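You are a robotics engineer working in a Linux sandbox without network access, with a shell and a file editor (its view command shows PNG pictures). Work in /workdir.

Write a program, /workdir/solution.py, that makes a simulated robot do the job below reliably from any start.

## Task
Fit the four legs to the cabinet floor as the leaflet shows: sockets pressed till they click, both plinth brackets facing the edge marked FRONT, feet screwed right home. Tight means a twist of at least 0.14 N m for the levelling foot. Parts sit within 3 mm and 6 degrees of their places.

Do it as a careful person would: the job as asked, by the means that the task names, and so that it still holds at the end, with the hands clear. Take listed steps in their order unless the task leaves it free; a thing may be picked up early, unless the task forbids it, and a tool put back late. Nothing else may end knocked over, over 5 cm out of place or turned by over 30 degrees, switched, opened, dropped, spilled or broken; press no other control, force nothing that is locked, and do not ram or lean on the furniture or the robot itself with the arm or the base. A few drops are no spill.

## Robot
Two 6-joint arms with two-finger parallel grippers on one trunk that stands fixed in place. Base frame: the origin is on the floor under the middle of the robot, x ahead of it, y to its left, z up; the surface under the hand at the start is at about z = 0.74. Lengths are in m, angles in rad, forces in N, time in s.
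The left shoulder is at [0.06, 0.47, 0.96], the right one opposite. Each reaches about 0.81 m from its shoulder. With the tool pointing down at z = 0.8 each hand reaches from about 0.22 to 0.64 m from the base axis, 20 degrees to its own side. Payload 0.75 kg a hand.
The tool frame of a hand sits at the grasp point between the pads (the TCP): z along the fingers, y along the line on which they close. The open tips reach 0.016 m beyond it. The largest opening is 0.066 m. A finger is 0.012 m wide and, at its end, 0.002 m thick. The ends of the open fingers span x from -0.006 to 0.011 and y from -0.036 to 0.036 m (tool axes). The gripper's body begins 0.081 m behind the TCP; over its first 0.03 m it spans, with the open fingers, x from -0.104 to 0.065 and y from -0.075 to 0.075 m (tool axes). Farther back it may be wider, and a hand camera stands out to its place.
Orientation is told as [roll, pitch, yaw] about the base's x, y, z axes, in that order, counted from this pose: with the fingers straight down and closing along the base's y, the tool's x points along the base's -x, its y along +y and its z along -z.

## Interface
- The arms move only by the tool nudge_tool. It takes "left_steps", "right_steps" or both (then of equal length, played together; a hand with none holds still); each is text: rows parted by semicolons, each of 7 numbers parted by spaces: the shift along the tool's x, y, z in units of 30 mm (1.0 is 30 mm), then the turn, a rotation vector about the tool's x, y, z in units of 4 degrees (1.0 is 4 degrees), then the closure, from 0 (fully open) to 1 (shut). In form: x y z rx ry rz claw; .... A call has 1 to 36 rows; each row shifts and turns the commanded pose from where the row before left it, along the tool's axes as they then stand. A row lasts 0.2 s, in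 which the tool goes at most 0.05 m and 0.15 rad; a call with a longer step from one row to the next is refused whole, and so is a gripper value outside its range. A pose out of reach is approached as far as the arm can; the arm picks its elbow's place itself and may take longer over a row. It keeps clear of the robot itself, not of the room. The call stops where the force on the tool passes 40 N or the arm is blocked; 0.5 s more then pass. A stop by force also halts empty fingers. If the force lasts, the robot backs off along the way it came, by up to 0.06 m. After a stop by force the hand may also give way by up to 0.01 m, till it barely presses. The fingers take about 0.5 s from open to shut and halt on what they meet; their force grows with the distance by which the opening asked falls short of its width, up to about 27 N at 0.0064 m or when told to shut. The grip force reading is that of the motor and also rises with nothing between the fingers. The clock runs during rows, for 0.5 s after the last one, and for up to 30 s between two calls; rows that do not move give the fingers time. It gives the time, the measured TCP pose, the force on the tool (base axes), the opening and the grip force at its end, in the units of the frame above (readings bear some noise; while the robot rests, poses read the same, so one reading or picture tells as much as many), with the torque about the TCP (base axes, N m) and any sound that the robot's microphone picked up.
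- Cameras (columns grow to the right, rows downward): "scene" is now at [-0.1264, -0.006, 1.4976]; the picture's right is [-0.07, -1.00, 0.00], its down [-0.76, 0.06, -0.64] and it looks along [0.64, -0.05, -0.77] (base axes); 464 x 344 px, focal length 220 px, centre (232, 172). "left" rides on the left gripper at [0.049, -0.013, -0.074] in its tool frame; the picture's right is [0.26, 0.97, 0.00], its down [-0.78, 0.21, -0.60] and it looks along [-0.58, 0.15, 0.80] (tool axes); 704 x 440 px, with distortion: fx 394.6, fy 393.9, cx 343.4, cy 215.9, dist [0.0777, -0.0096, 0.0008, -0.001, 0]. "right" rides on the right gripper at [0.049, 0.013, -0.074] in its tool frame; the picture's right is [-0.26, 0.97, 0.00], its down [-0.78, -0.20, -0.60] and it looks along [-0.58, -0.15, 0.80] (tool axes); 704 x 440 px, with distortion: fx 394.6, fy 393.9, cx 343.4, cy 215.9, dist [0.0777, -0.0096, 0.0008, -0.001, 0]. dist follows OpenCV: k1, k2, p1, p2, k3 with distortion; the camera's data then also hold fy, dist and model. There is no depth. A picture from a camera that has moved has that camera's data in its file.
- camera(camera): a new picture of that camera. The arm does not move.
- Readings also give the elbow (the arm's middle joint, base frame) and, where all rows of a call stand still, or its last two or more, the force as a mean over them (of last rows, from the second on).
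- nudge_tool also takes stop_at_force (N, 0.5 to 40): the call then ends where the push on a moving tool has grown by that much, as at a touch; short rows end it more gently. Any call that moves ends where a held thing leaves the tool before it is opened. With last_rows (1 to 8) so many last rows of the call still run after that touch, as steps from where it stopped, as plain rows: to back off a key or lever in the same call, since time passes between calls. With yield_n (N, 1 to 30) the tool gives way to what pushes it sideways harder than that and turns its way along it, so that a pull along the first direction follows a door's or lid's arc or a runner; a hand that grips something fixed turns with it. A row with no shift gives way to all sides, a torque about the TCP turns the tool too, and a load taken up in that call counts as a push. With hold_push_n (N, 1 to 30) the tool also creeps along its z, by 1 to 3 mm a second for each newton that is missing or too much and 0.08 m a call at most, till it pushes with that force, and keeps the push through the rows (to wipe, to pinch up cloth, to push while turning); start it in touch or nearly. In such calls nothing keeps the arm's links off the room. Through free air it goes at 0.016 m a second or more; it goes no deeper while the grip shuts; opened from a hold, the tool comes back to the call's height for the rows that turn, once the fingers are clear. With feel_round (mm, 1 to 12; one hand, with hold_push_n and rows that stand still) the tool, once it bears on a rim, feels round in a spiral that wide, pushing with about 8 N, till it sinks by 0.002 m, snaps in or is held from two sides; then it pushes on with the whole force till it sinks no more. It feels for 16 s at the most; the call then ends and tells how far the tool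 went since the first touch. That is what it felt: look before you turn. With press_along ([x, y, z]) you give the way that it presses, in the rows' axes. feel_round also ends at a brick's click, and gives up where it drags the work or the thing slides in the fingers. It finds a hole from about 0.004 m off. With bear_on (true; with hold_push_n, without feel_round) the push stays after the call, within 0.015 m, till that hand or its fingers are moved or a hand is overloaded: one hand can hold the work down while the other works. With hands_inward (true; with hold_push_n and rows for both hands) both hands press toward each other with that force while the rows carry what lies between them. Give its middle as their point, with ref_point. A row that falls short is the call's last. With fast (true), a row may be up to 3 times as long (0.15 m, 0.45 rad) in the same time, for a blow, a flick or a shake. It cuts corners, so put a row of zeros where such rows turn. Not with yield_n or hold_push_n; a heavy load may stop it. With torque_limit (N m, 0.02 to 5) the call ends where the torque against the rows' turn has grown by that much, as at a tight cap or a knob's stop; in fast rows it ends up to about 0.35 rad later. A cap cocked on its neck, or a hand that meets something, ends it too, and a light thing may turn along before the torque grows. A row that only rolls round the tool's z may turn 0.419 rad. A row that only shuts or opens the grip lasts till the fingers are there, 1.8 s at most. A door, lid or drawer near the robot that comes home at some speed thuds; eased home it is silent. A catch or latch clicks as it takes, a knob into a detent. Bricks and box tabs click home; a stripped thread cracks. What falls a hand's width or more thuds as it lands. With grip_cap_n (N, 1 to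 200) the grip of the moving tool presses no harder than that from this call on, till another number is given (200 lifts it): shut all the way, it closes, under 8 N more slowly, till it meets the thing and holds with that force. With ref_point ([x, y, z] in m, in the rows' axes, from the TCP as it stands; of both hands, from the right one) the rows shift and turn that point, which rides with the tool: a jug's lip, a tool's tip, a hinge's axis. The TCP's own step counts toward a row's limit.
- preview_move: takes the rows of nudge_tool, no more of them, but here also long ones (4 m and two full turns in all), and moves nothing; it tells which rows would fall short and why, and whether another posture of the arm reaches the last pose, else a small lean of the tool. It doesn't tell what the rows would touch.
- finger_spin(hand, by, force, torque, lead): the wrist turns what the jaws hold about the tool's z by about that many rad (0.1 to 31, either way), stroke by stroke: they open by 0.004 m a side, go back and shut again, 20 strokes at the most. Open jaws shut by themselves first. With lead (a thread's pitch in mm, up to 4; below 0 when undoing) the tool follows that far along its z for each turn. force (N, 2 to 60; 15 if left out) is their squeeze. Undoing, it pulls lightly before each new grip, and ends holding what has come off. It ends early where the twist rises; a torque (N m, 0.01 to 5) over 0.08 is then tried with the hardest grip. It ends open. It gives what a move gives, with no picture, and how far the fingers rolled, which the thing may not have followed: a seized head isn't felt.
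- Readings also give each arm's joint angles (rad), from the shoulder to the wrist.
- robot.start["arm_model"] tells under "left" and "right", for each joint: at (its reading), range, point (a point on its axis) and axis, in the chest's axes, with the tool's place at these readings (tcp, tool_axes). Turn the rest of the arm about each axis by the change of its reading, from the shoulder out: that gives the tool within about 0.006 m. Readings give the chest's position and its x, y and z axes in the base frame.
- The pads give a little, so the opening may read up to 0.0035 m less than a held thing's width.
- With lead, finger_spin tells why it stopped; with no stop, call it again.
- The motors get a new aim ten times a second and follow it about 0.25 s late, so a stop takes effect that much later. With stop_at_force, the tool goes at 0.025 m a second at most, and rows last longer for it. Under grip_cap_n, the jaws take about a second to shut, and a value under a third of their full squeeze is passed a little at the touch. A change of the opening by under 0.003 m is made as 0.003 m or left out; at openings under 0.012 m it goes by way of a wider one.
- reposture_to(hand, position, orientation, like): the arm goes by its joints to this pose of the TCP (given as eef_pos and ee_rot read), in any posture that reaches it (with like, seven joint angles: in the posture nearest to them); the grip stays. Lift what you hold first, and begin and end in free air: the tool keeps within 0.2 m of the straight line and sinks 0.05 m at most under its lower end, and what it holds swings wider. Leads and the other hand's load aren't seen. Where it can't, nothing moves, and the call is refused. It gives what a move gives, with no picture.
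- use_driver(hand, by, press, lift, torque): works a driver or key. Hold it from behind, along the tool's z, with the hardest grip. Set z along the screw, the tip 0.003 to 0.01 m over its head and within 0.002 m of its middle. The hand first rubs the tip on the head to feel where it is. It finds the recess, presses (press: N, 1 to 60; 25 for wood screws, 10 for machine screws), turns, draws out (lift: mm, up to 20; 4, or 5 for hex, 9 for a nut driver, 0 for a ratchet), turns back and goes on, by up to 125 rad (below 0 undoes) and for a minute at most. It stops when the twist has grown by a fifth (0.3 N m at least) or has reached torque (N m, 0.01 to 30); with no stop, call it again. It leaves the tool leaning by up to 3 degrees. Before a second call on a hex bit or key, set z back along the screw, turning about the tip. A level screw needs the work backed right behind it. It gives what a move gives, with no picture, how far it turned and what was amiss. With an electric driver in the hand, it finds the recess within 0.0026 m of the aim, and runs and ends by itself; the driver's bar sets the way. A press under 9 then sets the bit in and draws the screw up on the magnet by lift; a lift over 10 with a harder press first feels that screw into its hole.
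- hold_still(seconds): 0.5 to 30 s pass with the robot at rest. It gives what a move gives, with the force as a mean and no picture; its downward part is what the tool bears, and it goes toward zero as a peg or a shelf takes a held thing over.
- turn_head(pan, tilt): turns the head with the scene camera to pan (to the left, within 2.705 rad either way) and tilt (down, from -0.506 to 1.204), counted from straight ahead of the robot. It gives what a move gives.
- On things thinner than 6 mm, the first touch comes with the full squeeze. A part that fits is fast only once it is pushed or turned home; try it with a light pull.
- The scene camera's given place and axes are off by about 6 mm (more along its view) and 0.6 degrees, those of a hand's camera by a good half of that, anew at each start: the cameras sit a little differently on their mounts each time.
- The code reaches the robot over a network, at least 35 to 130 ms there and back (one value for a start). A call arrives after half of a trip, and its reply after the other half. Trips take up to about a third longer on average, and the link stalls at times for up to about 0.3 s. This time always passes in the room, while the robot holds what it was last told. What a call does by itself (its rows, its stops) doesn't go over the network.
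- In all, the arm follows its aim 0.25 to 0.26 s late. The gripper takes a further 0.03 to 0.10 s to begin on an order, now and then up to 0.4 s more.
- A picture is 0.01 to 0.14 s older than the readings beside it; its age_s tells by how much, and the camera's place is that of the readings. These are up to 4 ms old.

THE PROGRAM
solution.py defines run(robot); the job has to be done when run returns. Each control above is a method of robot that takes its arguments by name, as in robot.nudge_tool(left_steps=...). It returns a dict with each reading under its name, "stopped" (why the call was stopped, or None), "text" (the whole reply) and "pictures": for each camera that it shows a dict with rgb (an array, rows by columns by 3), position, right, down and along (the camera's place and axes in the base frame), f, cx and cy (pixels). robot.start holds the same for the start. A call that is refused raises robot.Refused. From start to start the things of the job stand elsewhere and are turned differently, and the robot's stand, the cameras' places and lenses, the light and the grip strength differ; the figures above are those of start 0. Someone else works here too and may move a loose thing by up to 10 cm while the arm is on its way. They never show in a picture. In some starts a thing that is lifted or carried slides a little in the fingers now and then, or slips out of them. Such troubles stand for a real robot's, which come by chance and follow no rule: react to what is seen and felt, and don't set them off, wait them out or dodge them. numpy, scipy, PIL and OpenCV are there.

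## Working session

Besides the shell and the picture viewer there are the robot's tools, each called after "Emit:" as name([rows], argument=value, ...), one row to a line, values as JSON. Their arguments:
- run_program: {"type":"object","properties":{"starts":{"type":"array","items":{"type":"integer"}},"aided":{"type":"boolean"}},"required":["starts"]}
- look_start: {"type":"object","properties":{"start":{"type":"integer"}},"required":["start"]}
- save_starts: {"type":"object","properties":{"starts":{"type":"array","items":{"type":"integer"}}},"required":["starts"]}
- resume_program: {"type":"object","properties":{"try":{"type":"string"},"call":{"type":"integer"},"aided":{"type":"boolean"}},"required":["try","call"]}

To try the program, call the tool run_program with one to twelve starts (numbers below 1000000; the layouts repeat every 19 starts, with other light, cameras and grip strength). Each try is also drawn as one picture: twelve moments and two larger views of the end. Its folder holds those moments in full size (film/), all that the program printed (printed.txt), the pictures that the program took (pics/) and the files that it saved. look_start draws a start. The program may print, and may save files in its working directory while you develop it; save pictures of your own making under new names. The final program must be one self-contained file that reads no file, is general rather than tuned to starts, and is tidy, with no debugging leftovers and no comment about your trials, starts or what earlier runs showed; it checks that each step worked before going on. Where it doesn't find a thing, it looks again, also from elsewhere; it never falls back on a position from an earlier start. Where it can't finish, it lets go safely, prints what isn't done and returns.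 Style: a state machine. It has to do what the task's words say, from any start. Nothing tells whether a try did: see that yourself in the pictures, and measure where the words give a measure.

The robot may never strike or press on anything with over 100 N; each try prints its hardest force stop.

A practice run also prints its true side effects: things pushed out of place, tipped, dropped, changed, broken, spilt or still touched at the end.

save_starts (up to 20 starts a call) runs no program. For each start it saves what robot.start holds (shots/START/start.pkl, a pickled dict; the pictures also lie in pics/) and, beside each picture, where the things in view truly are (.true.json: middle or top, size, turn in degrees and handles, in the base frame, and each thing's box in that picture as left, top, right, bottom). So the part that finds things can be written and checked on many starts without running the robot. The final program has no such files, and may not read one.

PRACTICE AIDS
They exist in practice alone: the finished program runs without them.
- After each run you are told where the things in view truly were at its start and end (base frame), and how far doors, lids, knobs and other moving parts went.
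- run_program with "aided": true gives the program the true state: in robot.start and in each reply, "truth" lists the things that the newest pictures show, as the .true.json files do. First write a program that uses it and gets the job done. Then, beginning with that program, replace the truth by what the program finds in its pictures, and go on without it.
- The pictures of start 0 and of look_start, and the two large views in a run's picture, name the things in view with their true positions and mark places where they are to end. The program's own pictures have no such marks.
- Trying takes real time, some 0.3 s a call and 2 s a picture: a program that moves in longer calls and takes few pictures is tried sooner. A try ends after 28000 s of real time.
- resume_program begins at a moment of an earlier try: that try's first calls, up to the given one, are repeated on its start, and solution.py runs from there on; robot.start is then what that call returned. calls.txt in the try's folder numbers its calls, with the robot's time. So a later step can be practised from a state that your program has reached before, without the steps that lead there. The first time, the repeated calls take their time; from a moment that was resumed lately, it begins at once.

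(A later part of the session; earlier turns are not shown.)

```bash
cd /workdir && cat src/65_worker.py && cat tmp/sq.py && cat build.py rs.sh
```

```text
# ----------------------------------------------------------------------------
# The moves and checks that the states of the job share
# ----------------------------------------------------------------------------

# Hand poses for the left arm, mirrored for the right: x, y, z, yaw, tilt.
FLOOR_VIEWS = [(-0.20, 0.11, 0.20, -10, 0), (-0.15, 0.10, 0.13, -35, 0), (-0.12, 0.13, 0.10, -10, 18),
               (-0.15, 0.04, 0.10, 25, 0), (-0.05, 0.14, 0.12, -65, 10)]
STOCK_VIEWS = [(0.27, 0.21, 0.96, 0, 0), (0.27, 0.36, 0.96, 0, 0), (0.45, 0.35, 0.96, 0, 0), (0.45, 0.21, 0.96, 0, 0)]
SIDE_VIEWS = [(-0.075, 0, 0.05, 0, 20), (-0.05, 0.02, 0.06, 0, 10), (-0.09, -0.02, 0.06, 0, 15)]
PARKED = (0.28, 0.36, 0.98, 0, 0)
# The search for a seat: bearings of the spots round it, from the arm's own, and the circles that are made
# on each spot, as radius in mm, share of the doubt in the part's yaw and push in N.
BEARINGS = np.array([90, -90, 30, -150, 150, -30]) * DEG
CIRCLES = [(2, 0, 4), (3.5, 0, 5), (3.5, 0, 7), (3.5, 1, 7), (3.5, -1, 7)]
EMPTY_HEIGHT = 0.865
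MOST_SETBACKS = 40


def view_for(arm, view, origin=np.eye(4)):
    x, y, z, yaw, tilt = view
    return arm.within_reach(origin @ tool_at((x, arm.sign * y, z), arm.sign * yaw * DEG, tilt * DEG), 0.95)


def view_of(arm, spot, yaw):
    """A pose from which the hand's camera has a spot of the table in the middle of its picture."""
    view = tool_at((0, 0, 0.93), yaw - arm.sign * 15 * DEG)
    middle = arm.sited(arm.lens, view).on_plane(arm.lens.centre, TABLE_HEIGHT + 0.025)[0]
    return arm.within_reach(shifted(view, (*np.clip(spot[:2] - middle[:2], (0.19, -0.48), (0.65, 0.48)), 0)), 0.95)


class Dropped(Exception):
    """The part has left the fingers."""


class Stuck(Exception):
    """The job cannot go on."""


class Worker:
    """arm is the arm at work, part what it works on, and grip the tool's pose in that part's frame.
    While the part is carried, holding is the opening at which the fingers took it."""

    def __init__(self, robot):
        self.robot = robot
        self.arms = [Arm(robot, "left"), Arm(robot, "right")]
        self.bench = self.arm = self.part = self.grip = None
        self.holding = self.last_held = None
        self.setbacks = 0

    def setback(self, what):
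        print("Setback:", what)
        log("SETBACK", what)  #dbg
        self.setbacks += 1
        if self.setbacks > MOST_SETBACKS:
            raise Stuck("too many setbacks")

    # Getting about

    def bulk(self):
        """Points on the hand and on what it holds."""
        return np.vstack([HAND, moved(inverse(self.grip), self.part.kind.corners)]) if self.holding else HAND

    def park(self, arm):
        if arm.claw < 1 and (abs(arm.pose[1, 3]) < 0.3 or arm.pose[2, 3] < 0.93):
            arm.move(*way_over(arm, view_for(arm, PARKED), self.bench.terrain(0.016), HAND, EMPTY_HEIGHT))

    def travel(self, arm, target):
        """Takes an arm over everything to the target, after the other one has made way."""
        self.park(self.arms[arm is self.arms[0]])
        path = [target]
        if apart(arm.pose, target) > 0.03 or np.linalg.norm(gap(arm.pose, target)[3:]) > 10 * DEG:
            path = way_over(arm, target, self.bench.terrain(0.016), self.bulk(), 0 if self.holding else EMPTY_HEIGHT)
        path = chaos(self, arm, path)  #dbg
        arrived = arm.move(*path, speed=0.12 if self.holding else 0.2)
        self.check_hold()
        if not arrived:
            self.setback("the %s arm was stopped on its way" % arm.side)
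            arm.move(raised(arm.pose, 0.04))
            self.travel(arm, target)

    # Looking

    def overview(self):
        """A picture of the head camera and the floor's pose in it; the head turns till it is found."""
        for pan, tilt in (None, None), (0, 0.85), (0.25, 0.7), (-0.25, 1.0):
            if pan is not None:
                self.robot.turn_head(pan=pan, tilt=tilt)
            picture = Picture(self.robot.camera(camera="scene")["pictures"]["scene"])
            floor = find_floor(picture)
            if floor is not None:
                return picture, floor
        raise Stuck("the cabinet floor was not found")

    def track_floor(self, arm, picture):
        """Measures the floor in the arm's picture, and tells whether it was there. If not, it is sought anew."""
        bench = self.bench
        bench.survey.loosen(2, 0.6)
        if bench.sight_floor(arm, picture):
            return True
        self.setback("the floor is not where it was")
        self.travel(arm, view_for(arm, PARKED))
        bench.survey.loosen(15, 3, self.overview()[1])
        for view in FLOOR_VIEWS[:2]:
            self.travel(arm, view_for(arm, view, frame(bench.floor[:3, 3] + 0.04 * UP)))
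            bench.sight_floor(arm, self.past_part(arm.look()))
        return False

    def past_part(self, picture):
        """The picture of the arm at work, with a screen for what it holds."""
        if self.holding:
            picture.screens.append((self.part.kind.shape, inverse(self.arm.mount) @ inverse(self.grip), 0.002))
        return picture

    def viewpoint(self, part, behind=0.012):
        """Where the open hand stands clear above a part that it is to take, and has it in full view."""
        target = part.pose @ self.grip
        rise = moved(part.pose, part.kind.corners)[:, 2].max() + 0.016 - moved(target, HAND)[:, 2].min()
        view = target @ frame((behind, 0, -rise))
        view = self.arm.within_reach(raised(view, target[2, 3] + rise - view[2, 3]))
        return raised(view, max(0.014 - self.bench.terrain().clearance(view, HAND), 0))

    def lookout(self, above, place):
        """A pose near the given one from where the camera can well measure a place on the floor."""
        arm, terrain, rated = self.arm, self.bench.terrain(), []
        for turn in (0, 30, -30, 60, -60, 90, -90):
            turned = frame(above[:3, 3], exp_rot(turn * DEG * UP) @ above[:3, :3])
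            back = unit(turned[:3, 0] * (1, 1, 0))
            for behind, aside in np.mgrid[0:0.17:0.04, -0.04:0.05:0.04].reshape(2, -1).T:
                view = arm.within_reach(shifted(turned, behind * back + aside * np.cross(UP, back)), 0.96)
                view = raised(view, max(0.012 - terrain.clearance(view, self.bulk()), 0))
                cost = 10 * apart(view, above) + abs(turn) / 20 + effort(arm, view[None], terrain)[0] / 5
                if self.holding:
                    cost += 60 * max(self.bench.edge + 0.05 - view[0, 3], 0)
                if cost < min([entry[0] for entry in rated], default=np.inf):
                    cost += self.bench.blur(self.past_part(arm.sited(arm.lens, view)), place[:3, 3])
                    rated.append((cost, view))
        log("lookout", [(round(c, 1), round(apart(v, above), 3)) for c, v in sorted(rated, key=lambda e: e[0])[:1]])  #dbg
        return min(rated, key=lambda entry: entry[0], default=(0, above))[1]

    def measure_grip(self, picture):
        """Finds how the part lies between the fingers; it may have slid along them or swung round their line."""
        arm, kind = self.arm, self.part.kind
        pads = transport(self.grip @ frame(PAD))
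        spin = transport(frame(moved(self.grip, PAD)))[:, 5] * (4 if kind is BRACKET else 1) * DEG
        for wider in (1, 3):
            sigma = np.r_[2.5e-3 * wider, 0.7e-3, 2.5e-3 * wider, 1 * DEG, 3 * DEG * wider, 0.5 * DEG]
            doubt = pads @ np.diag(sigma ** 2) @ pads.T + np.outer(spin, spin) * wider
            fit = locate(picture, kind.shape, inverse(arm.mount) @ inverse(self.grip), doubt, 1500 * wider)
            log("held", kind.name, round(fit.match, 2), int(fit.support), f6(gap(inverse(self.grip), arm.mount @ fit.pose)), arm.opening)  #dbg
            if fit.match > 0.7:
                break
        shot(picture, "held", [(kind.shape, fit.pose)])  #dbg
        if fit.match > 0.5:
            self.grip = inverse(arm.mount @ fit.pose)

    def find_tenon(self, tube):
        """Looks how a standing tube's square end is turned, and tells whether that showed."""
        self.travel(self.arm, self.viewpoint(tube, behind=0.07))
        picture = self.arm.look()
        turn = self.bench.tenon_turn(picture, tube) if self.bench.confirm(picture, tube) else None
        if turn is not None:
            tube.pose, self.grip = tube.pose @ upright(yaw=turn), upright(yaw=-turn) @ self.grip
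        return turn is not None

    def side_view(self, part):
        """Looks from the front for a part on its leg. Gives the twist by which it is off its place, or None."""
        bench, kind = self.bench, part.kind
        arm, sigma = self.arms[part.leg[1] < 0], spread(1.5, 5, 0.4, 10 if kind is BRACKET else 1)
        for view in SIDE_VIEWS:
            view = view_for(arm, view, bench.floor @ on_leg(part.leg, part.place[2, 3] + kind.centre[2]))
            self.travel(arm, raised(view, max(0.012 - bench.terrain().clearance(view, HAND), 0)))
            picture = arm.look()
            if bench.blur(picture, part.place[:3, 3]) < 10 and not self.track_floor(arm, picture):
                continue
            fit, seen = bench.examine(picture, bench.placed(part), sigma)
            log("side", kind.name, round(fit.match, 2), int(fit.support), f6(gap(bench.floor @ part.place, seen)))  #dbg
            shot(picture, "side", [(kind.shape, fit.pose)])  #dbg
            if fit.match > 0.55 and fit.support > 40:
                return gap(bench.floor @ part.place, seen)
        return None

    def look_at(self, spot, yaw):
        """A picture of a spot of the table, from the side that the yaw tells, in degrees."""
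        arm = self.arms[int(spot[1] < 0)]
        self.travel(arm, view_of(arm, spot, yaw * DEG))
        return arm.look()

    # Taking hold and letting go

    def close_on(self, arm, part, squeeze=FULL_SQUEEZE):
        """Comes down round a part and shuts the fingers; if they do not find it, they open and rise again."""
        target, width, opening = part.pose @ self.grip, part.kind.width(self.grip), FULL_OPENING
        approach = target @ frame((0, 0, -0.014))
        if self.bench.crowding(part, target[None], [width]) > 0:
            opening = snug(width)
            arm.grip(opening)
            arm.move(self.viewpoint(part, behind=0), speed=0.1)
        for _ in range(3):
            arm.move(approach, speed=0.1)
            if apart(arm.pose, approach) < 0.008:
                arm.line_up(target, PAD, (0.005, 0, 0, 0, 0), 0.002)
            log("close_on", f6(gap(target, arm.pose)), round(width, 4), round(opening, 3))  #dbg
            if apart(arm.pose, target) < 0.005:
                arm.grip(0, squeeze)
                if -0.006 < arm.opening - width < 0.002:
                    return True
                break
        arm.grip(opening)
        arm.move(approach, raised(approach, 0.04), speed=0.1)
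        arm.grip(FULL_OPENING)
        return False

    def take_hold(self, part, arm=None, squeeze=FULL_SQUEEZE):
        """Grips a fitted part as uprightly as an arm can; a foot dead on its axis, for turning."""
        kind, bench = part.kind, self.bench
        grips = np.array([tool_at((0, 0, 0.005), turn * DEG) for turn in ALL_ROUND]) if kind is FOOT else kind.grips
        costs = {one: effort(one, part.pose @ grips, bench.terrain_round(part)) + 2 * kind.misfit(grips)
                 for one in ([arm] if arm else self.arms)}
        self.arm = arm = min(costs, key=lambda one: costs[one].min())
        self.grip = grips[costs[arm].argmin()]
        for _ in range(3 if costs[arm].min() < np.inf else 0):
            self.travel(arm, self.lookout(self.viewpoint(bench.placed(part)), part.place))
            if self.track_floor(arm, arm.look()):
                self.travel(arm, self.viewpoint(bench.placed(part)))
                if self.close_on(arm, part, squeeze):
                    return True
        return False

    def let_go(self, arm):
        self.holding = None
        arm.grip(FULL_OPENING)
        arm.move(raised(arm.pose, 0.025), speed=0.08)

    def check_hold(self):
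        if self.holding:
            if self.arm.opening < self.holding - 0.006:
                raise Dropped
            self.last_held = self.arm.pose[:3, 3]

    # Putting in

    def seek(self, mouth, radius):
        """Tries the part on the mouth of its seat, then on spots round that, and tells whether it went in.
        It is lifted from spot to spot, as the arm is too soft to drag it sideways."""
        outward = self.arm.wrist(mouth @ self.grip)
        spots = [(0, 0), *ring_points(radius, np.arctan2(outward[1], outward[0]) + BEARINGS)]
        return any(self.work_in(shifted(mouth, (x, y, 0))) for x, y in spots)

    def work_in(self, mouth):
        """Brings the part down on a spot, and circles it there under a light push till it sinks in."""
        arm, kind, clicks = self.arm, self.part.kind, self.arm.clicks
        arm.land(raised(mouth @ self.grip, -0.001))
        self.check_hold()
        depth = 0.0
        for radius, turn, push in CIRCLES:
            ring = ring_points(radius / 1e3, np.arange(8) * np.pi / 4)
            arm.press(*[mouth @ upright(x, y, -0.001 - max(depth, 0), turn * kind.yaw_doubt) @ self.grip
                        for x, y in [(0, 0), *ring, (0, 0)]], push=push)
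            self.check_hold()
            depth = mouth[2, 3] + self.grip[2, 3] - arm.pose[2, 3]
            log("height", f6(np.r_[arm.pose[:3, 3] - (mouth @ self.grip)[:3, 3], gap(mouth @ self.grip, arm.pose)[3:]]), arm.force, arm.clicks)  #dbg
            if depth > min(0.3 * kind.lead, 0.008) or arm.clicks > clicks:
                return True
        arm.follow(raised(mouth @ self.grip, 0.02), speed=0.05)
        return False

    def bear_down(self, target, clicks):
        """Presses harder and harder till a socket clicks, or another part is all the way down."""
        arm, kind = self.arm, self.part.kind
        for push in kind.pushes:
            steady = arm.press(raised(target, max(arm.pose[2, 3] - target[2, 3] - 0.004, 0)), push=push)
            down = arm.pose[2, 3] - target[2, 3] < 0.002
            log("height", f6(np.r_[arm.pose[:3, 3] - target[:3, 3], gap(target, arm.pose)[3:]]), arm.force, arm.clicks)  #dbg
            if not steady or (arm.clicks > clicks if kind is SOCKET else down):
                break
        arm.press(target)
        return down or arm.clicks > clicks
def run(robot):
    robot=Tap(robot); job,state=revive_job(robot,'044_start113',1102)
    for a in job.arms:
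        a.read(robot.start); a.goal=a.angles; a.anchor()
    job.bench.survey.loosen(5,2)
    job.first=job.square_brackets; job.run()
"""build.py [dev|final] [extra file]"""
import sys, glob
mode=sys.argv[1]; parts=[]
for f in sorted(glob.glob('/workdir/src/[0-9]*.py')):
    lines=open(f).read().rstrip('\n').split('\n')
    if mode=='final': lines=[l for l in lines if not l.rstrip().endswith('#dbg')]
    parts.append('\n'.join(lines))
    if mode=='dev' and f.endswith('10_geometry.py'): parts.append(open('/workdir/dev/debug.py').read())
if len(sys.argv)>2: parts.append(open(sys.argv[2]).read())
text='\n\n\n'.join(parts)+'\n'
compile(text,'solution.py','exec'); open('/workdir/solution.py','w').write(text); print(mode,len(text.split('\n')),'lines')
rs () 
{ 
    ( echo "RUN='$1'; CALL=$2";
    cat tmp/rs.py ) > tmp/rsa.py;
    python3 build.py dev tmp/rsa.py
}
```

```bash
cd /workdir && cat src/40_arm.py src/10_geometry.py
```

```text
# ----------------------------------------------------------------------------
# One arm: its true pose, and moves that allow for its sag and friction
# ----------------------------------------------------------------------------

JOINTS = [0, 1, 3, 4, 5, 6]
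FULL_OPENING, FULL_SQUEEZE = 0.066, 200
SAG = np.array([0, -21, -6, 0, 0, 0]) / 1e3
PLAY = np.array([3.6, 13, 2, 0.3, 0.3, 2]) / 1e3
STIFFNESS = np.array([65, 215, 215, 31, 60, 20])
# Joint offsets, tool twist, give of four joints under gravity, and the shoulder's twist.
ERROR_SIGMA = np.r_[np.array([1.5, 1, 1, 3.5, 2.5, 3]) * DEG, spread(0.7, 1.5, 0.2, 0.2),
                    [0.02, 0.03, 0.03, 0.04], spread(1.5, 1.5, 0.3, 0.3)]
STILL = np.zeros(6)


def screws(axes, pivots, point):
    """Columns of the shift and turn at a point for unit turns about the axes."""
    return np.vstack([np.cross(axes, point - pivots).T, axes.T])


def split(pose, other):
    """The way between two poses as rows that the robot accepts."""
    way = gap(pose, other)
    count = int(max(np.linalg.norm(way[:3]) / 0.049, np.linalg.norm(way[3:]) / 0.147)) + 1
    stops = [blend(pose, other, k / count) for k in range(count + 1)]
    return [gap(a, b) for a, b in zip(stops, stops[1:])]


class Arm:
    """Poses are those of the true tool. goal holds the joint angles that the last row was to
    reach, aim what the motors were told for that, slack the part of it that friction takes, and
    load the part that makes the tool push."""

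    def __init__(self, robot, side):
        self.robot, self.side = robot, side
        self.sign = 1 if side == "left" else -1
        model, chest = robot.start["arm_model"][side], np.array(robot.start["chest position"])
        self.zero = np.array(model["at"])[JOINTS]
        self.limits = np.array(model["range"])[JOINTS].T
        self.pivots = np.array(model["point"])[JOINTS] + chest
        self.axes = unit(np.array(model["axis"])[JOINTS])
        self.tip = frame(model["tcp"] + chest, nearest_rotation(np.array(model["tool_axes"]).T))
        self.shoulder = self.pivots[1]
        self.span = np.linalg.norm(np.diff(self.pivots[[1, 2, 4]], axis=0), axis=1).sum()
        self.lowest_rise = np.arcsin(unit(self.pivots[2] - self.shoulder)[2]) - (self.limits[1, 1] - self.zero[1])
        self.hand_length = np.linalg.norm(self.tip[:3, 3] - self.pivots[4])
        self.lens = Picture(robot.start["pictures"][side])
        self.drawn_mount = self.mount = inverse(self.tip) @ self.lens.pose
        self.errors = np.zeros(len(ERROR_SIGMA))
        self.slack = self.load = STILL
        self.claw = 0.0
        self.clicks = 0
        self.read(robot.start)
        self.goal = self.angles
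        self.anchor()

    # Kinematics

    def chain(self, angles):
        """The tool's pose as it is read, and each joint's pivot and axis, at these angles."""
        pose, pivots, axes = np.eye(4), np.empty((6, 3)), np.empty((6, 3))
        for j in range(6):
            pivots[j], axes[j] = moved(pose, self.pivots[j]), pose[:3, :3] @ self.axes[j]
            turn = exp_rot(self.axes[j] * (angles[j] - self.zero[j]))
            pose = pose @ frame(self.pivots[j] - turn @ self.pivots[j], turn)
        return pose @ self.tip, pivots, axes

    def levers(self, angles):
        """How gravity bears on the second to fifth joint."""
        pose, pivots, axes = self.chain(angles)
        arms = np.array([(pivots[2] + pivots[4]) / 2, pivots[4], pose[:3, 3], pose[:3, 3]]) - pivots[1:5]
        return arms[:, 0] * axes[1:5, 1] - arms[:, 1] * axes[1:5, 0]

    def true_chain(self, angles):
        offsets = self.errors[:6] + np.r_[0, self.levers(angles) * self.errors[12:16], 0]
        pose, pivots, axes = self.chain(angles + offsets)
        stand = nudged(frame(self.shoulder), self.errors[16:]) @ frame(-self.shoulder)
        return stand @ nudged(pose, self.errors[6:12]), moved(stand, pivots), axes @ stand[:3, :3].T

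    def error_slopes(self, angles):
        """The tool's pose, and how it shifts and turns in the base's axes with each error."""
        pose, pivots, axes = self.true_chain(angles)
        joints = screws(axes, pivots, pose[:3, 3])
        stand = np.c_[np.eye(6)[:, :3], screws(np.eye(3), self.shoulder, pose[:3, 3])]
        return pose, np.c_[joints, np.kron(np.eye(2), pose[:3, :3]), joints[:, 1:5] * self.levers(angles), stand]

    def solve(self, target, angles, chain):
        """The joint angles near the given ones that bring the chain closest to the target."""
        for _ in range(40):
            pose, pivots, axes = chain(angles)
            miss = np.r_[target[:3, 3] - pose[:3, 3], log_rot(target[:3, :3] @ pose[:3, :3].T)]
            if np.abs(miss).max() < 2e-5:
                break
            slopes = screws(axes, pivots, pose[:3, 3])
            step = np.linalg.solve(slopes.T @ slopes + 2e-5 * np.eye(6), slopes.T @ miss)
            angles = np.clip(angles + step * min(1, 0.3 / np.abs(step).max()), *self.limits)
        return angles

    def wrist(self, poses):
        """The way from the shoulder to the wrist with the tool at these poses."""
        return poses[..., :3, 3] - self.hand_length * poses[..., :3, 2] - self.shoulder

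    def posture(self, pose):
        """The joint angles for a pose, with the wrist wound up the least."""
        wrist = self.wrist(pose)
        plain = np.r_[self.axes[0, 2] * np.arctan2(wrist[1], wrist[0]), self.zero[1:3], 0, self.zero[4], 0]
        angles = self.solve(pose, plain, self.true_chain)
        if abs(angles[5]) < self.limits[1, 5]:
            return angles
        return self.solve(pose, angles * (1, 1, 1, 1, 1, -1), self.true_chain)

    def within_reach(self, pose, share=0.98):
        """The pose, drawn in toward the shoulder if it needs more than that share of the arm's span."""
        wrist = self.wrist(pose)
        excess = np.hypot(*wrist[:2]) - np.sqrt((share * self.span) ** 2 - wrist[2] ** 2)
        return shifted(pose, -max(excess, 0) * unit(wrist * (1, 1, 0)))

    @property
    def pose(self):
        return self.true_chain(self.angles)[0]

    # Moves

    def read(self, reply):
        side = self.side
        turn = Rotation.from_euler("xyz", reply[side + "_ee_rot"]).as_matrix() @ TOOL_DOWN
        angles = np.array(reply[side + "_joint angles"])[JOINTS]
        self.angles = self.solve(frame(reply[side + "_eef_pos"], turn), angles, self.chain)
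        self.opening = reply[side + "_opening"]
        self.force = np.array(reply[side + "_wrist_force"])  #dbg
        self.listen(reply)
        if "commanded pose" in reply["text"]:
            self.slack, self.load, self.goal, self.aim = -SAG, STILL, self.angles, self.angles
        return reply

    def listen(self, reply):
        sounds = " ".join(line for line in reply["text"].splitlines() if line.startswith("heard"))
        self.clicks += "snap" in sounds or "click" in sounds

    def anchor(self, share=1.0):
        """Takes a share of the last miss to be lasting, so that the next rows make up for it."""
        self.goal = self.goal + share * (self.angles - self.goal)
        self.aim = self.goal + SAG + self.slack + self.load

    def rows_to(self, target, push=0.0):
        """The rows that carry the motors' aim on to the target, and beyond it for a downward push."""
        goal = self.solve(target, self.goal, self.true_chain)
        self.slack = np.clip(self.slack + 2.3 * (goal - self.goal), -PLAY, PLAY)
        pose, pivots, axes = self.chain(goal)
        self.load = -push * screws(axes, pivots, pose[:3, 3])[2] / STIFFNESS
        aim = goal + SAG + self.slack + self.load
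        rows = split(self.chain(self.aim)[0], self.chain(aim)[0])
        self.goal, self.aim = goal, aim
        return rows

    def steps(self, rows):
        values = [(*row[:3] / 0.03, *row[3:] / (4 * DEG), self.claw) for row in rows]
        return {self.side + "_steps": "; ".join(" ".join("%.5f" % value for value in row) for row in values)}

    def send(self, rows, **options):
        """Plays the rows and tells whether they ran to their end."""
        for first in range(0, len(rows), 36):
            if self.read(self.robot.nudge_tool(**self.steps(rows[first:first + 36]), **options))["stopped"]:
                return False
        return True

    def follow(self, *targets, speed=0.2, **options):
        """Goes on from the last goal through the targets in straight lines."""
        pose, rows = self.true_chain(self.goal)[0], []
        for target in targets:
            way = gap(pose, target)
            count = int(max(np.linalg.norm(way[:3]) / (0.2 * speed), np.linalg.norm(way[3:]) / 0.13)) + 1
            for k in range(count):
                rows += self.rows_to(blend(pose, target, (k + 1) / count))
            pose = target
        return self.send(rows + [STILL], **options)

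    def move(self, *targets, **options):
        """Goes through the targets from where the free tool truly is, which makes up for earlier misses."""
        self.anchor()
        return self.follow(*targets, **options)

    def press(self, *targets, push=0.0):
        """Goes through the targets, bearing down with about that force."""
        first, *others = [self.rows_to(target, push) for target in targets]
        return self.send([row / 2 for row in first for _ in range(2)] + sum(others, []) + [STILL])

    def line_up(self, target, point, heights, within):
        """Comes down toward the target by the given heights, till a point of the tool stands right above it."""
        for step, height in enumerate(heights):
            self.anchor(0.75 if step else 1.0)
            self.follow(raised(target, height))
            miss = moved(self.pose, point) - moved(raised(target, height), point)
            askew = np.linalg.norm(gap(self.pose, target)[3:])
            log("line_up", step, np.round(miss * 1e3, 1), round(askew / DEG, 2))  #dbg
            if height == heights[-1] and np.linalg.norm(miss * (1, 1, 0.4)) < within and askew < within * 800 * DEG:
                break

    def land(self, target):
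        """Comes down on the target without ever turning back, which would leave the joints' friction in doubt."""
        self.follow(raised(target, 0.015))
        for height in (0.012, 0.009, 0.0065, 0.004, 0):
            self.anchor(0.35)
            log("land", np.round((self.pose[:3, 3] - target[:3, 3]) * 1e3, 1))  #dbg
            self.follow(raised(target, height))
        log("landed", np.round((self.pose[:3, 3] - target[:3, 3]) * 1e3, 1))  #dbg

    def roll(self, angle, **options):
        """Turns the tool about its own axis, by its last joint alone."""
        count = int(abs(angle) / 0.415) + 1
        return self.send([np.r_[0, 0, 0, 0, 0, angle / count]] * count + [STILL], **options)

    def centre_on(self, target):
        """Rolls the open hand round to a pose on its own axis, and makes up for its drift."""
        self.roll((self.posture(target) - self.angles)[5] * np.sign(self.axes[5] @ self.tip[:3, 2]))
        self.line_up(target, np.zeros(3), (0, 0, 0, 0), 0.002)

    def grip(self, opening, squeeze=FULL_SQUEEZE):
        self.claw = float(np.clip(1 - opening / FULL_OPENING, 0, 1))
        self.send([STILL] * 2, grip_cap_n=squeeze)

    # The hand's camera

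    def look(self):
        reply = self.robot.camera(camera=self.side)
        self.listen(reply)
        picture = Picture(reply["pictures"][self.side])
        self.angles = self.solve(picture.pose @ inverse(self.drawn_mount), self.angles, self.chain)
        return self.sited(picture, self.pose)

    def sited(self, picture, pose):
        """The picture as one that is taken with the tool at that pose."""
        picture.pose, picture.white = pose @ self.mount, self.lens.white
        picture.screens = [(finger_shape(self.opening), inverse(self.mount), 0.0007)]
        return picture

    def find_mount(self):
        """Learns where the camera sits on the hand from the fingers' edges. In the brightest
        of all its pictures so far, nothing else is dark."""
        self.lens.rgb = np.maximum(self.lens.rgb, self.look().rgb)
        fingers, drawn = finger_shape(self.opening), inverse(self.drawn_mount)
        doubt = doubt_of(spread(3.5, 7, 0.2, 0.2))
        outlines = self.lens.showing(np.maximum(self.lens.rgb, 0.5 * np.percentile(self.lens.rgb, 80)))
        fit = locate(outlines, fingers, drawn, doubt, count=12000)
        fit = refine(self.lens.showing(self.lens.rgb), fingers, fit.pose, doubt, drawn, reaches=(3, 2))
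        log("mount", self.side, round(fit.match, 2), f6(gap(self.drawn_mount, inverse(fit.pose))))  #dbg
        if fit.match > 0.85:
            self.mount = inverse(fit.pose)
        return fit.match > 0.85


def move_together(paths):
    """Takes each arm through its own list of poses, all in step and in short rows."""
    rows = {}
    for arm, path in paths.items():
        arm.anchor()
        rows[arm] = [np.sum(arm.rows_to(pose), 0) for pose in path] + [STILL]
    for first in range(0, len(rows[arm]), 36):
        steps = {key: text for arm in paths for key, text in arm.steps(rows[arm][first:first + 36]).items()}
        reply = arm.robot.nudge_tool(**steps)
        for arm in paths:
            arm.read(reply)
        if reply["stopped"]:
            break
# ----------------------------------------------------------------------------
# Rigid-body helpers
# ----------------------------------------------------------------------------

DEG = np.pi / 180
UP = np.array([0.0, 0.0, 1.0])
TOOL_DOWN = np.diag([-1.0, 1.0, -1.0])


def unit(v):
    v = np.asarray(v, float)
    return v / np.maximum(np.linalg.norm(v, axis=-1, keepdims=True), 1e-12)


def wrap(angle, period=2 * np.pi):
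    return (angle + period / 2) % period - period / 2


def ring_points(radius, angles):
    return np.c_[radius * np.cos(angles), radius * np.sin(angles)]


def exp_rot(vector):
    return cv2.Rodrigues(np.array(vector, float))[0]


def log_rot(matrix):
    return Rotation.from_matrix(matrix).as_rotvec()


def nearest_rotation(matrix):
    u, _, vt = np.linalg.svd(matrix)
    return u @ vt


def frame(position=(0, 0, 0), rotation=None):
    pose = np.eye(4)
    pose[:3, 3] = position
    if rotation is not None:
        pose[:3, :3] = rotation
    return pose


def frames(positions, rotations):
    poses = np.tile(np.eye(4), (*positions.shape[:-1], 1, 1))
    poses[..., :3, 3], poses[..., :3, :3] = positions, rotations
    return poses


def upright(x=0.0, y=0.0, z=0.0, yaw=0.0):
    return frame((x, y, z), exp_rot((0, 0, yaw)))


def tool_at(position, yaw=0.0, tilt=0.0):
    """A tool that points down, or forward by its tilt, and faces the way of its yaw."""
    return frame(position, exp_rot((0, 0, yaw)) @ exp_rot((0, -tilt, 0)) @ TOOL_DOWN)


def inverse(pose):
    return frame(-pose[:3, :3].T @ pose[:3, 3], pose[:3, :3].T)


def moved(pose, points):
    return np.asarray(points, float) @ pose[:3, :3].T + pose[:3, 3]


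def shifted(pose, offset):
    """The pose shifted along the axes it is given in."""
    return frame(pose[:3, 3] + offset, pose[:3, :3])


def raised(pose, height):
    return shifted(pose, height * UP)


def apart(pose, other):
    return np.linalg.norm(pose[:3, 3] - other[:3, 3])


def nudged(pose, twist):
    """The pose shifted and turned along its own axes."""
    return pose @ frame(twist[:3], exp_rot(twist[3:]))


def twisted(pose, twists):
    """The poses that many twists lead to."""
    turns = Rotation.from_rotvec(twists[..., 3:].reshape(-1, 3)).as_matrix()
    return pose @ frames(twists[..., :3], turns.reshape(*twists.shape[:-1], 3, 3))


def gap(pose, other):
    """The twist that takes pose to other, in the axes of pose."""
    step = inverse(pose) @ other
    return np.r_[step[:3, 3], log_rot(step[:3, :3])]


def transport(pose):
    """The matrix that turns a twist in the axes of a pose into one in the axes it is given in."""
    turn = pose[:3, :3]
    return np.block([[turn, np.cross(pose[:3, 3], turn.T).T], [np.zeros((3, 3)), turn]])


def blend(pose, other, share):
    return nudged(pose, share * gap(pose, other))


def yaw_of(pose):
    return np.arctan2(pose[1, 0] - pose[0, 1], pose[0, 0] + pose[1, 1])


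def lean_of(pose):
    return np.arccos(np.clip(pose[2, 2], -1, 1))


def levelled(pose, z=None):
    return upright(pose[0, 3], pose[1, 3], pose[2, 3] if z is None else z, yaw_of(pose))


def slid(pose, seen):
    """The pose slid and turned over the table to where it was seen, at its own height and lean."""
    turn = exp_rot((0, 0, yaw_of(seen[:3, :3] @ pose[:3, :3].T)))
    return frame((*seen[:2, 3], pose[2, 3]), turn @ pose[:3, :3])


def spread(shift, height, lean, turn):
    """Standard deviations of a pose: sideways and up in mm, lean and turn in degrees."""
    return np.array([shift / 1e3, shift / 1e3, height / 1e3, lean * DEG, lean * DEG, turn * DEG])


def doubt_of(sigma, pivot=(0, 0, 0)):
    """The covariance of a twist whose parts are independent about a pivot."""
    carry = transport(frame(pivot))
    return carry @ np.diag(np.square(sigma)) @ carry.T
```

```bash
cd /workdir && cat src/22_models.py src/50_kinds.py && grep -n "def examine" -A22 src/60_bench.py && grep -n "def placed" -A8 src/60_bench.py && python3 lg.py 43 113 830 900 -a | tail -60
```

```text
# Every part's frame has its origin on the leg's axis, in the face that it rests on when fitted.
# The floor's frame lies in the middle of its top, with x pointing away from the FRONT edge.
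FLOOR_HALF = (0.140, 0.182)
FLOOR_THICK = 0.018
LABEL_X, LABEL_HALF = (-0.134, -0.0895), 0.0597
LEG_X, LEG_Y = 0.085, 0.135
PEG_X, PEG_Y, PEG_LENGTH = 0.026, 0.016, 0.011
SOCKET_TOP = 0.030
TENON_LENGTH, FLANGE_TOP, TUBE_TOP = 0.024, 0.010, 0.0616
STEM_LENGTH, DISC_TOP = 0.0277, 0.014
BRACKET_TOP = 0.015
RACK_TOP = 0.028
CORNERS = [(1, 1), (1, -1), (-1, 1), (-1, -1)]


def floor_shape():
    shape = Shape("white")
    shape.rectangle((-FLOOR_HALF[0], FLOOR_HALF[0]), (-FLOOR_HALF[1], FLOOR_HALF[1]), 0, (70, 90), 1)
    shape.rectangle(LABEL_X, (-LABEL_HALF, LABEL_HALF), 0, (12, 30), -1)
    for a, b in CORNERS:
        for c, d in CORNERS:
            shape.arc(0.0047, 0, 12, (a * LEG_X + c * PEG_X, b * LEG_Y + d * PEG_Y), side=-1)
    shape.corners.append(np.array([(a * FLOOR_HALF[0], b * FLOOR_HALF[1], 0) for a, b in CORNERS]))
    return shape


def leaflet_shape():
    """The card that leans back on the table; its frame lies in the middle of its lower edge."""
    shape = Shape("white")
    half, rise = np.array([0, 0.212, 0]), 0.304 * np.array([np.sin(33 * DEG), 0, np.cos(33 * DEG)])
    outline = [half, -half, rise - half, rise + half]
    for i in range(4):
        shape.line(outline[i], outline[(i + 1) % 4], 25, 1)
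    for k in range(12):
        shape.hull([w * half + step / 12 * rise + (x, 0, 0)
                    for w in (1, -1) for step in (k, k + 1) for x in (0, 0.002)])
    return shape


def pocket_shape():
    """The piece of the rack round one of its pockets."""
    shape = Shape("wood")
    shape.prism([(0.04 * a, 0.04 * b) for a, b in CORNERS], (0, RACK_TOP))
    return shape


def socket_shape():
    shape = Shape("black")
    boss, mouth, pocket, plate, chamfer = 0.0201, 0.014, 0.01243, 0.005, 0.0015
    shape.box((-0.038, 0.038), (-0.028, 0.028), (0.0003, plate - 0.0003), (24, 18, 0))
    shape.box((-boss, boss), (-boss, boss), (plate, SOCKET_TOP), (16, 16, 8), solid=False)
    wall = [(boss, plate), (boss, SOCKET_TOP), (mouth, SOCKET_TOP), (pocket, SOCKET_TOP - chamfer), (pocket, plate)]
    for quarter in range(4):
        shape.hull(moved(upright(yaw=quarter * np.pi / 2), [(x, w * x, z) for x, z in wall for w in (1, -1)]))
    shape.prism([(a * boss, b * boss) for a, b in CORNERS], (plate, SOCKET_TOP - 2 * chamfer))
    shape.corners += [np.array([(a * PEG_X, b * PEG_Y, -PEG_LENGTH)]) for a, b in CORNERS]
    shape.rectangle((-mouth, mouth), (-mouth, mouth), SOCKET_TOP, (10, 10))
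    shape.rectangle((-pocket, pocket), (-pocket, pocket), SOCKET_TOP - chamfer, (10, 10), 1)
    return shape


def tube_shape():
    shape = Shape("black")
    shape.box((-0.012, 0.012), (-0.012, 0.012), (0.001 - TENON_LENGTH, 0), (8, 8, 8))
    shape.cylinder(0.020, (0, FLANGE_TOP - 0.0005), (48, 3))
    shape.cylinder(0.016, (FLANGE_TOP, TUBE_TOP - 0.0007), (48, 24), solid=False)
    shape.prism(ring_points(0.016, np.arange(32) * np.pi / 16), (FLANGE_TOP, TUBE_TOP - 0.0018))
    for eighth in range(8):
        angles = (eighth + np.linspace(0, 1, 5)) * np.pi / 4
        shape.hull([(x, y, TUBE_TOP - drop) for radius, drop in ((0.016, 0.0025), (0.016, 0.0007), (0.0153, 0))
                    for x, y in ring_points(radius, angles)])
    shape.arc(0.013, TUBE_TOP, 36)
    shape.arc(0.0114, TUBE_TOP - 0.00155, 48, side=1)
    return shape


def tenon_shape():
    """A tube's square end alone, and the flange that hides most of it."""
    shape = Shape("black")
    shape.box((-0.012, 0.012), (-0.012, 0.012), (0.001 - TENON_LENGTH, -0.001), (24, 24, 24))
    shape.prism(ring_points(0.0205, np.arange(32) * np.pi / 16), (-0.001, FLANGE_TOP))
    return shape


def foot_shape():
    shape = Shape("grey")
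    shape.cylinder(0.026, (0.0015, DISC_TOP - 0.0015), (60, 4))
    shape.cylinder(0.0245, (0, DISC_TOP), (60, 0))
    shape.cylinder(0.0097, (0.001 - STEM_LENGTH, 0), (16, 10), rims=(0,))
    return shape


def bracket_shape():
    shape = Shape("orange")
    inner, outer, neck, gap_angle = 0.0165, 0.021, 0.0076, 46 * DEG
    back, face, half = -0.028, -0.0324, 0.0238
    neck_angle, heights = np.arcsin(neck / outer), (0, BRACKET_TOP)
    for z in heights:
        shape.arc(inner, z, 36, span=(gap_angle, 2 * np.pi - gap_angle))
        shape.arc(outer, z, 18, span=(gap_angle, np.pi - neck_angle))
        shape.arc(outer, z, 18, span=(np.pi + neck_angle, 2 * np.pi - gap_angle))
        for y in (neck, -neck):
            shape.line((-outer, y, z), (back, y, z), 3)
    cuts = np.linspace(gap_angle, 2 * np.pi - gap_angle, 13)
    for a, b in zip(cuts, cuts[1:]):
        shape.prism(np.vstack([ring_points(outer, np.linspace(a, b, 4)), ring_points(inner + 0.0003, [a, b])]), heights)
    for radius in (inner, outer):
        for x, y in ring_points(radius, [gap_angle, -gap_angle]):
            shape.line((x, y, 0), (x, y, BRACKET_TOP), 5)
    shape.prism([(x, y) for x in (back, -inner - 0.001) for y in (-neck, neck)], heights)
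    shape.box((face, back), (-half, half), heights, (1, 18, 5))
    return shape


def finger_shape(opening):
    """Both fingers in the tool's frame: their sharp outer edges, and their bulk as far back as the camera sees."""
    shape = Shape("black")
    for w in (1, -1):
        tip = np.array([(x, w * (opening / 2 + y), 0.016) for x in (-0.0014, 0.0083) for y in (0, 0.0021)])
        root = np.array([(x, w * (opening / 2 + y), -0.035) for x in (-0.0196, 0.0187) for y in (0.005, 0.0239)])
        shape.hull(np.vstack([tip, tip + 1.6 * (root - tip)]))
        shape.line(tip[0], tip[2], 8)
        shape.line(tip[0], root[0], 30)
        shape.line(tip[3], root[3], 30)
    return shape


FLOOR, LEAFLET, POCKET, TENON = floor_shape(), leaflet_shape(), pocket_shape(), tenon_shape()
# ----------------------------------------------------------------------------
# The kinds of part, the ways to hold them and the ways they can rest
# ----------------------------------------------------------------------------

PAD = np.array([0.0033, 0, 0.008])
FINGERTIP = np.array([-0.0014, 0, 0.016])
THREAD_PITCH, THREAD_LENGTH = 0.003, 0.0117
ERECT = 25 * DEG
LEGS = [(-1, 1), (-1, -1), (1, 1), (1, -1)]
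LEG_NAMES = ["front left", "front right", "back left", "back right"]
FRONT_LEGS = LEGS[:2]
ALL_ROUND = range(0, 360, 15)
WORKING_TILTS = (0, 8, 15, 22, 29, 36, 43, 50)
REACHING_TILTS = WORKING_TILTS[4:]
RIGHTING_TILTS = range(57, 332, 7)


def finger_face(margin):
    """Points on the inner face of a finger that is widened by a margin, midway between the two."""
    return np.array([(x, 0, 0.016 + margin - 0.051 * share) for share in np.linspace(0, 1, 18)
                     for x in np.linspace(-0.0014 - margin - 0.0182 * share, 0.0083 + margin + 0.0104 * share, 11)])


def hold(spot, width, turns, tilts, cost=0.0):
    """Tool poses that grip a spot of a part, from each turn and with each tilt, with its width and their cost."""
    spot = (0, 0, spot) if np.isscalar(spot) else spot
    return [(tool_at(spot, turn * DEG, tilt * DEG) @ frame(-PAD), width, cost) for turn in turns for tilt in tilts]


class Kind:
    """seat is how high the part's frame stands over the floor once it is put in, lead how far it
    slides to get there, and pushes are the forces that are tried on it in turn; the tool may be
    tilted by fit_tilt for that. A lean is a turn about the part's x and y, in degrees: stances
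    gives each lean at which it can be let go, with the lean that it then tips into."""

    def __init__(self, name, shape, legs, symmetry, seat, lead, pushes, fit_tilt, holds, stances,
                 yaw_doubt=0, racked=None, thread=0.0):
        self.name, self.shape, self.legs, self.symmetry = name, shape, legs, symmetry
        self.seat, self.lead, self.pushes, self.racked = seat, lead, pushes, racked
        self.fit_tilt, self.yaw_doubt = fit_tilt * DEG, yaw_doubt * DEG
        self.thread, self.mouth, self.round = thread, lead + thread, symmetry > 2
        self.corners = np.vstack(shape.corners)
        self.bulk = Shape(shape.colour)
        self.bulk.hull(self.corners)
        self.centre = moved(holds[0][0], PAD)
        points, tangents, sides = shape.samples(np.ones(3))
        some = np.linspace(0, len(points) - 1, 100).astype(int)
        self.edges = points[some], tangents[some], 0 * sides[some]
        roomy = finger_face(0.0025)
        clean = [(grip, width, cost) for grip, width, cost in holds if self.width(grip, roomy) < width + 0.005]
        self.grips, self.widths, self.awkward = map(np.array, zip(*clean))
        self.releases = np.array([self.standing(lean) for lean in stances])
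        self.tipping = np.array([self.tip(lean, rest) for lean, rest in stances.items()])
        self.rests = [self.standing(lean) for lean, rest in stances.items() if lean == rest]

    def width(self, grip, face=finger_face(0.0)):
        """How far apart the fingers stay when they shut on the part."""
        return sum(1 - self.shape.entries(moved(grip, (0, w, 0)), moved(grip, face), length=2).min() for w in (1, -1))

    def standing(self, lean):
        """The pose at which the part touches the level z = 0 with that lean."""
        pose = frame(rotation=exp_rot(np.radians((*lean, 0))))
        return raised(pose, -moved(pose, self.corners)[:, 2].min())

    def tip(self, lean, rest):
        """The step in its own frame by which the part tips over its lowest corner."""
        before, after = self.standing(lean), self.standing(rest)
        corner = self.corners[moved(before, self.corners)[:, 2].argmin()]
        return inverse(before) @ shifted(after, (moved(before, corner) - moved(after, corner)) * (1, 1, 0))

    def settled(self, pose):
        """Where the part comes to rest when it is let go at that pose."""
        return pose @ self.tipping[np.argmax(self.releases[:, 2, :3] @ pose[2, :3])]

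    def alike(self, pose, other):
        """Whether the part would look about the same at the two poses."""
        step = inverse(self.normalised(pose)) @ other
        turned = step[2, 2] < np.cos(20 * DEG) or not (self.round or abs(step[0, 0]) > np.cos(20 * DEG))
        return not turned and np.linalg.norm(moved(step, self.centre) - self.centre) < 0.008

    def normalised(self, pose):
        """Of the poses that look the same, the one for which the holds and rests are given."""
        if self is BRACKET and pose[2, 2] < 0:
            return pose @ frame(BRACKET_TOP * UP, np.diag([1, -1, -1]))
        if self.round and lean_of(pose) > ERECT:
            return pose @ upright(yaw=np.arctan2(-pose[2, 1], -pose[2, 0]))
        return pose @ upright(yaw=np.pi) if self is SOCKET and pose[2, 1] < pose[2, 0] else pose

    def misfit(self, grips):
        """What it costs to put the part in with these grips."""
        tilt = np.arccos(np.clip(-grips[..., 2, 2], -1, 1))
        firm = grips[..., 2, :] @ (*PAD, 1) < self.corners[:, 2].max() + 0.002
        return np.where(firm & (tilt < self.fit_tilt), 2 * (tilt / self.fit_tilt) ** 2, np.inf)


def stable(*leans):
    return {lean: lean for lean in ((0, 0),) + leans}


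SOCKET = Kind(
    "socket", socket_shape(), LEGS, symmetry=2, seat=0.0, lead=PEG_LENGTH, pushes=(12, 22, 30, 35, 45), fit_tilt=18,
    holds=(hold(0.021, 0.040, (0, 180), WORKING_TILTS)
           + hold(0.021, 0.040, (90, 270), WORKING_TILTS, 0.2)
           + hold(0.021, 0.040, (0, 90, 180, 270), RIGHTING_TILTS, 1)
           + hold(0.0025, 0.056, (0, 180), RIGHTING_TILTS, 1)),
    stances={**stable((107.5, 0), (0, 125.6), (0, 180)), (18, 0): (0, 0), (0, 14): (0, 0), (0, 28): (0, 0)},
    yaw_doubt=1.2)
TUBE = Kind(
    "tube", tube_shape(), LEGS, symmetry=4, seat=SOCKET_TOP, lead=TENON_LENGTH, pushes=(12, 22, 30), fit_tilt=18,
    holds=(hold(0.040, 0.032, ALL_ROUND, WORKING_TILTS)
           + hold(0.040, 0.032, (0, 180), RIGHTING_TILTS, 1)
           + hold(0.026, 0.032, (0, 180), RIGHTING_TILTS, 1.5)
           + hold(0.053, 0.032, (0, 180), RIGHTING_TILTS, 1.5)),
    stances=stable((0, 94.5)), yaw_doubt=5.5, racked=0.030)
BRACKET = Kind(
    "bracket", bracket_shape(), FRONT_LEGS, symmetry=1, seat=SOCKET_TOP + FLANGE_TOP, lead=TUBE_TOP - FLANGE_TOP,
    pushes=(3, 10), fit_tilt=26,
    holds=(hold(0.011, 0.042, (0, 180), WORKING_TILTS)
           + hold(0.011, 0.042, (-11, 11, 169, 191), WORKING_TILTS, 0.3)
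           + hold(0.011, 0.042, (-22, 22, 158, 202), WORKING_TILTS, 1.5)
           + hold(0.011, 0.042, (0, 180), RIGHTING_TILTS, 1)
           + hold((-0.030, 0, 0.011), 0.047, (0,), REACHING_TILTS)
           + hold((-0.030, 0, 0.011), 0.047, (-10, 10), REACHING_TILTS, 2)
           + hold((-0.009, -0.015, 0.011), 0.047, (90,), REACHING_TILTS)
           + hold((-0.009, -0.015, 0.011), 0.047, (80, 100), REACHING_TILTS, 2)
           + hold((-0.009, 0.015, 0.011), 0.047, (270,), REACHING_TILTS)
           + hold((-0.009, 0.015, 0.011), 0.047, (260, 280), REACHING_TILTS, 2)),
    stances={**stable((0, -90)), (0, -25): (0, 0)})
FOOT = Kind(
    "foot", foot_shape(), LEGS, symmetry=12, seat=SOCKET_TOP + TUBE_TOP + THREAD_LENGTH,
    lead=STEM_LENGTH - THREAD_LENGTH, pushes=(2, 6), fit_tilt=26,
    holds=(hold(0.008, 0.052, ALL_ROUND, WORKING_TILTS)
           + hold(0.006, 0.052, (0, 180), RIGHTING_TILTS, 1)
           + hold(-0.016, 0.019, (0, 180), RIGHTING_TILTS, 1)
           + hold(-0.016, 0.019, ALL_ROUND, (180,), 1)),
    stances={**stable((0, 60), (0, 180)), (0, 82): (0, 60)}, racked=0.034, thread=THREAD_LENGTH)
KINDS = [SOCKET, TUBE, BRACKET, FOOT]


def on_leg(leg, height, yaw=0.0):
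    """A pose on a leg's axis, in the floor's frame."""
    return upright(leg[0] * LEG_X, leg[1] * LEG_Y, height, yaw)


class Part:
    """A part on the bench. merit tells how well it was seen; a leaning one is in none of its kind's rests.
    Once it is fitted it has a leg and a place in the floor's frame, and stands proud of that until it is fast."""

    def __init__(self, kind, pose, racked=False, leaning=False, merit=0.0):
        self.kind, self.pose, self.racked, self.leaning, self.merit = kind, pose, racked, leaning, merit
        self.leg = self.place = None
        self.proud, self.fast = 0.0, False

    @property
    def middle(self):
        return moved(self.pose, self.kind.centre)

    @property
    def erect(self):
        return lean_of(self.pose) < ERECT
171:    def examine(self, picture, part, sigma, count=1500):
172-        """Fits a part near where it is expected; sigma is the spread of its pose. Gives the fit and its pose."""
173-        if part.kind.round and abs(part.pose[2, 2]) > np.cos(ERECT):
174-            sigma = np.r_[sigma[:5], 0.1 * DEG]
175-        level = transport(frame(part.kind.centre, part.pose[:3, :3].T))
176-        doubt = level @ doubt_of(sigma) @ level.T
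177-        if part.kind is TUBE and not part.erect:
178-            doubt[5, 5] += (20 * DEG) ** 2
179-        expected = inverse(picture.pose) @ part.pose
180-        fit = locate(self.screened(picture, part), part.kind.shape, expected, doubt, count, 1 + (count > 500))
181-        return fit, picture.pose @ fit.pose
182-
183-    def measure(self, picture, part, shift, count):
184-        """Corrects the pose of a loose part by up to about so many mm; a leaning one also in height and lean."""
185-        fit, seen = self.examine(picture, part, spread(shift, *((2, 3) if part.leaning else (0.7, 0.4)), 6), count)
186-        if part.kind.round:
187-            seen = seen @ upright(yaw=-gap(part.pose, seen)[5])
188-        return fit, seen if part.leaning else slid(part.pose, seen)
189-
190-    def confirm(self, picture, part):
191-        """Looks for a loose part where it is expected, and corrects its place."""
192-        fit, pose = self.measure(picture, part, 4 if part.leaning else 8, 1500)
193-        log("confirm", part.kind.name, round(fit.match, 2), int(fit.support), f6(gap(part.pose, pose)))  #dbg
62:    def placed(self, part):
63-        """The part, with its pose brought up to date if it rides on the floor."""
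64-        if part.leg:
65-            part.pose = self.floor @ raised(part.place, part.proud)
66-        return part
67-
68-    def fit_in(self, part, leg, yaw=0.0):
69-        """Notes that a part has been put into its seat; a foot has its thread still to go."""
70-        part.leg, part.racked, part.leaning, part.proud = leg, False, False, part.kind.threadTraceback (most recent call last):
  File "/workdir/lg.py", line 8, in <module>
    for l in open(d+'/log.txt'):
             ~~~~^^^^^^^^^^^^^^
FileNotFoundError: [Errno 2] No such file or directory: '/workdir/runs/043_start113/log.txt'
```

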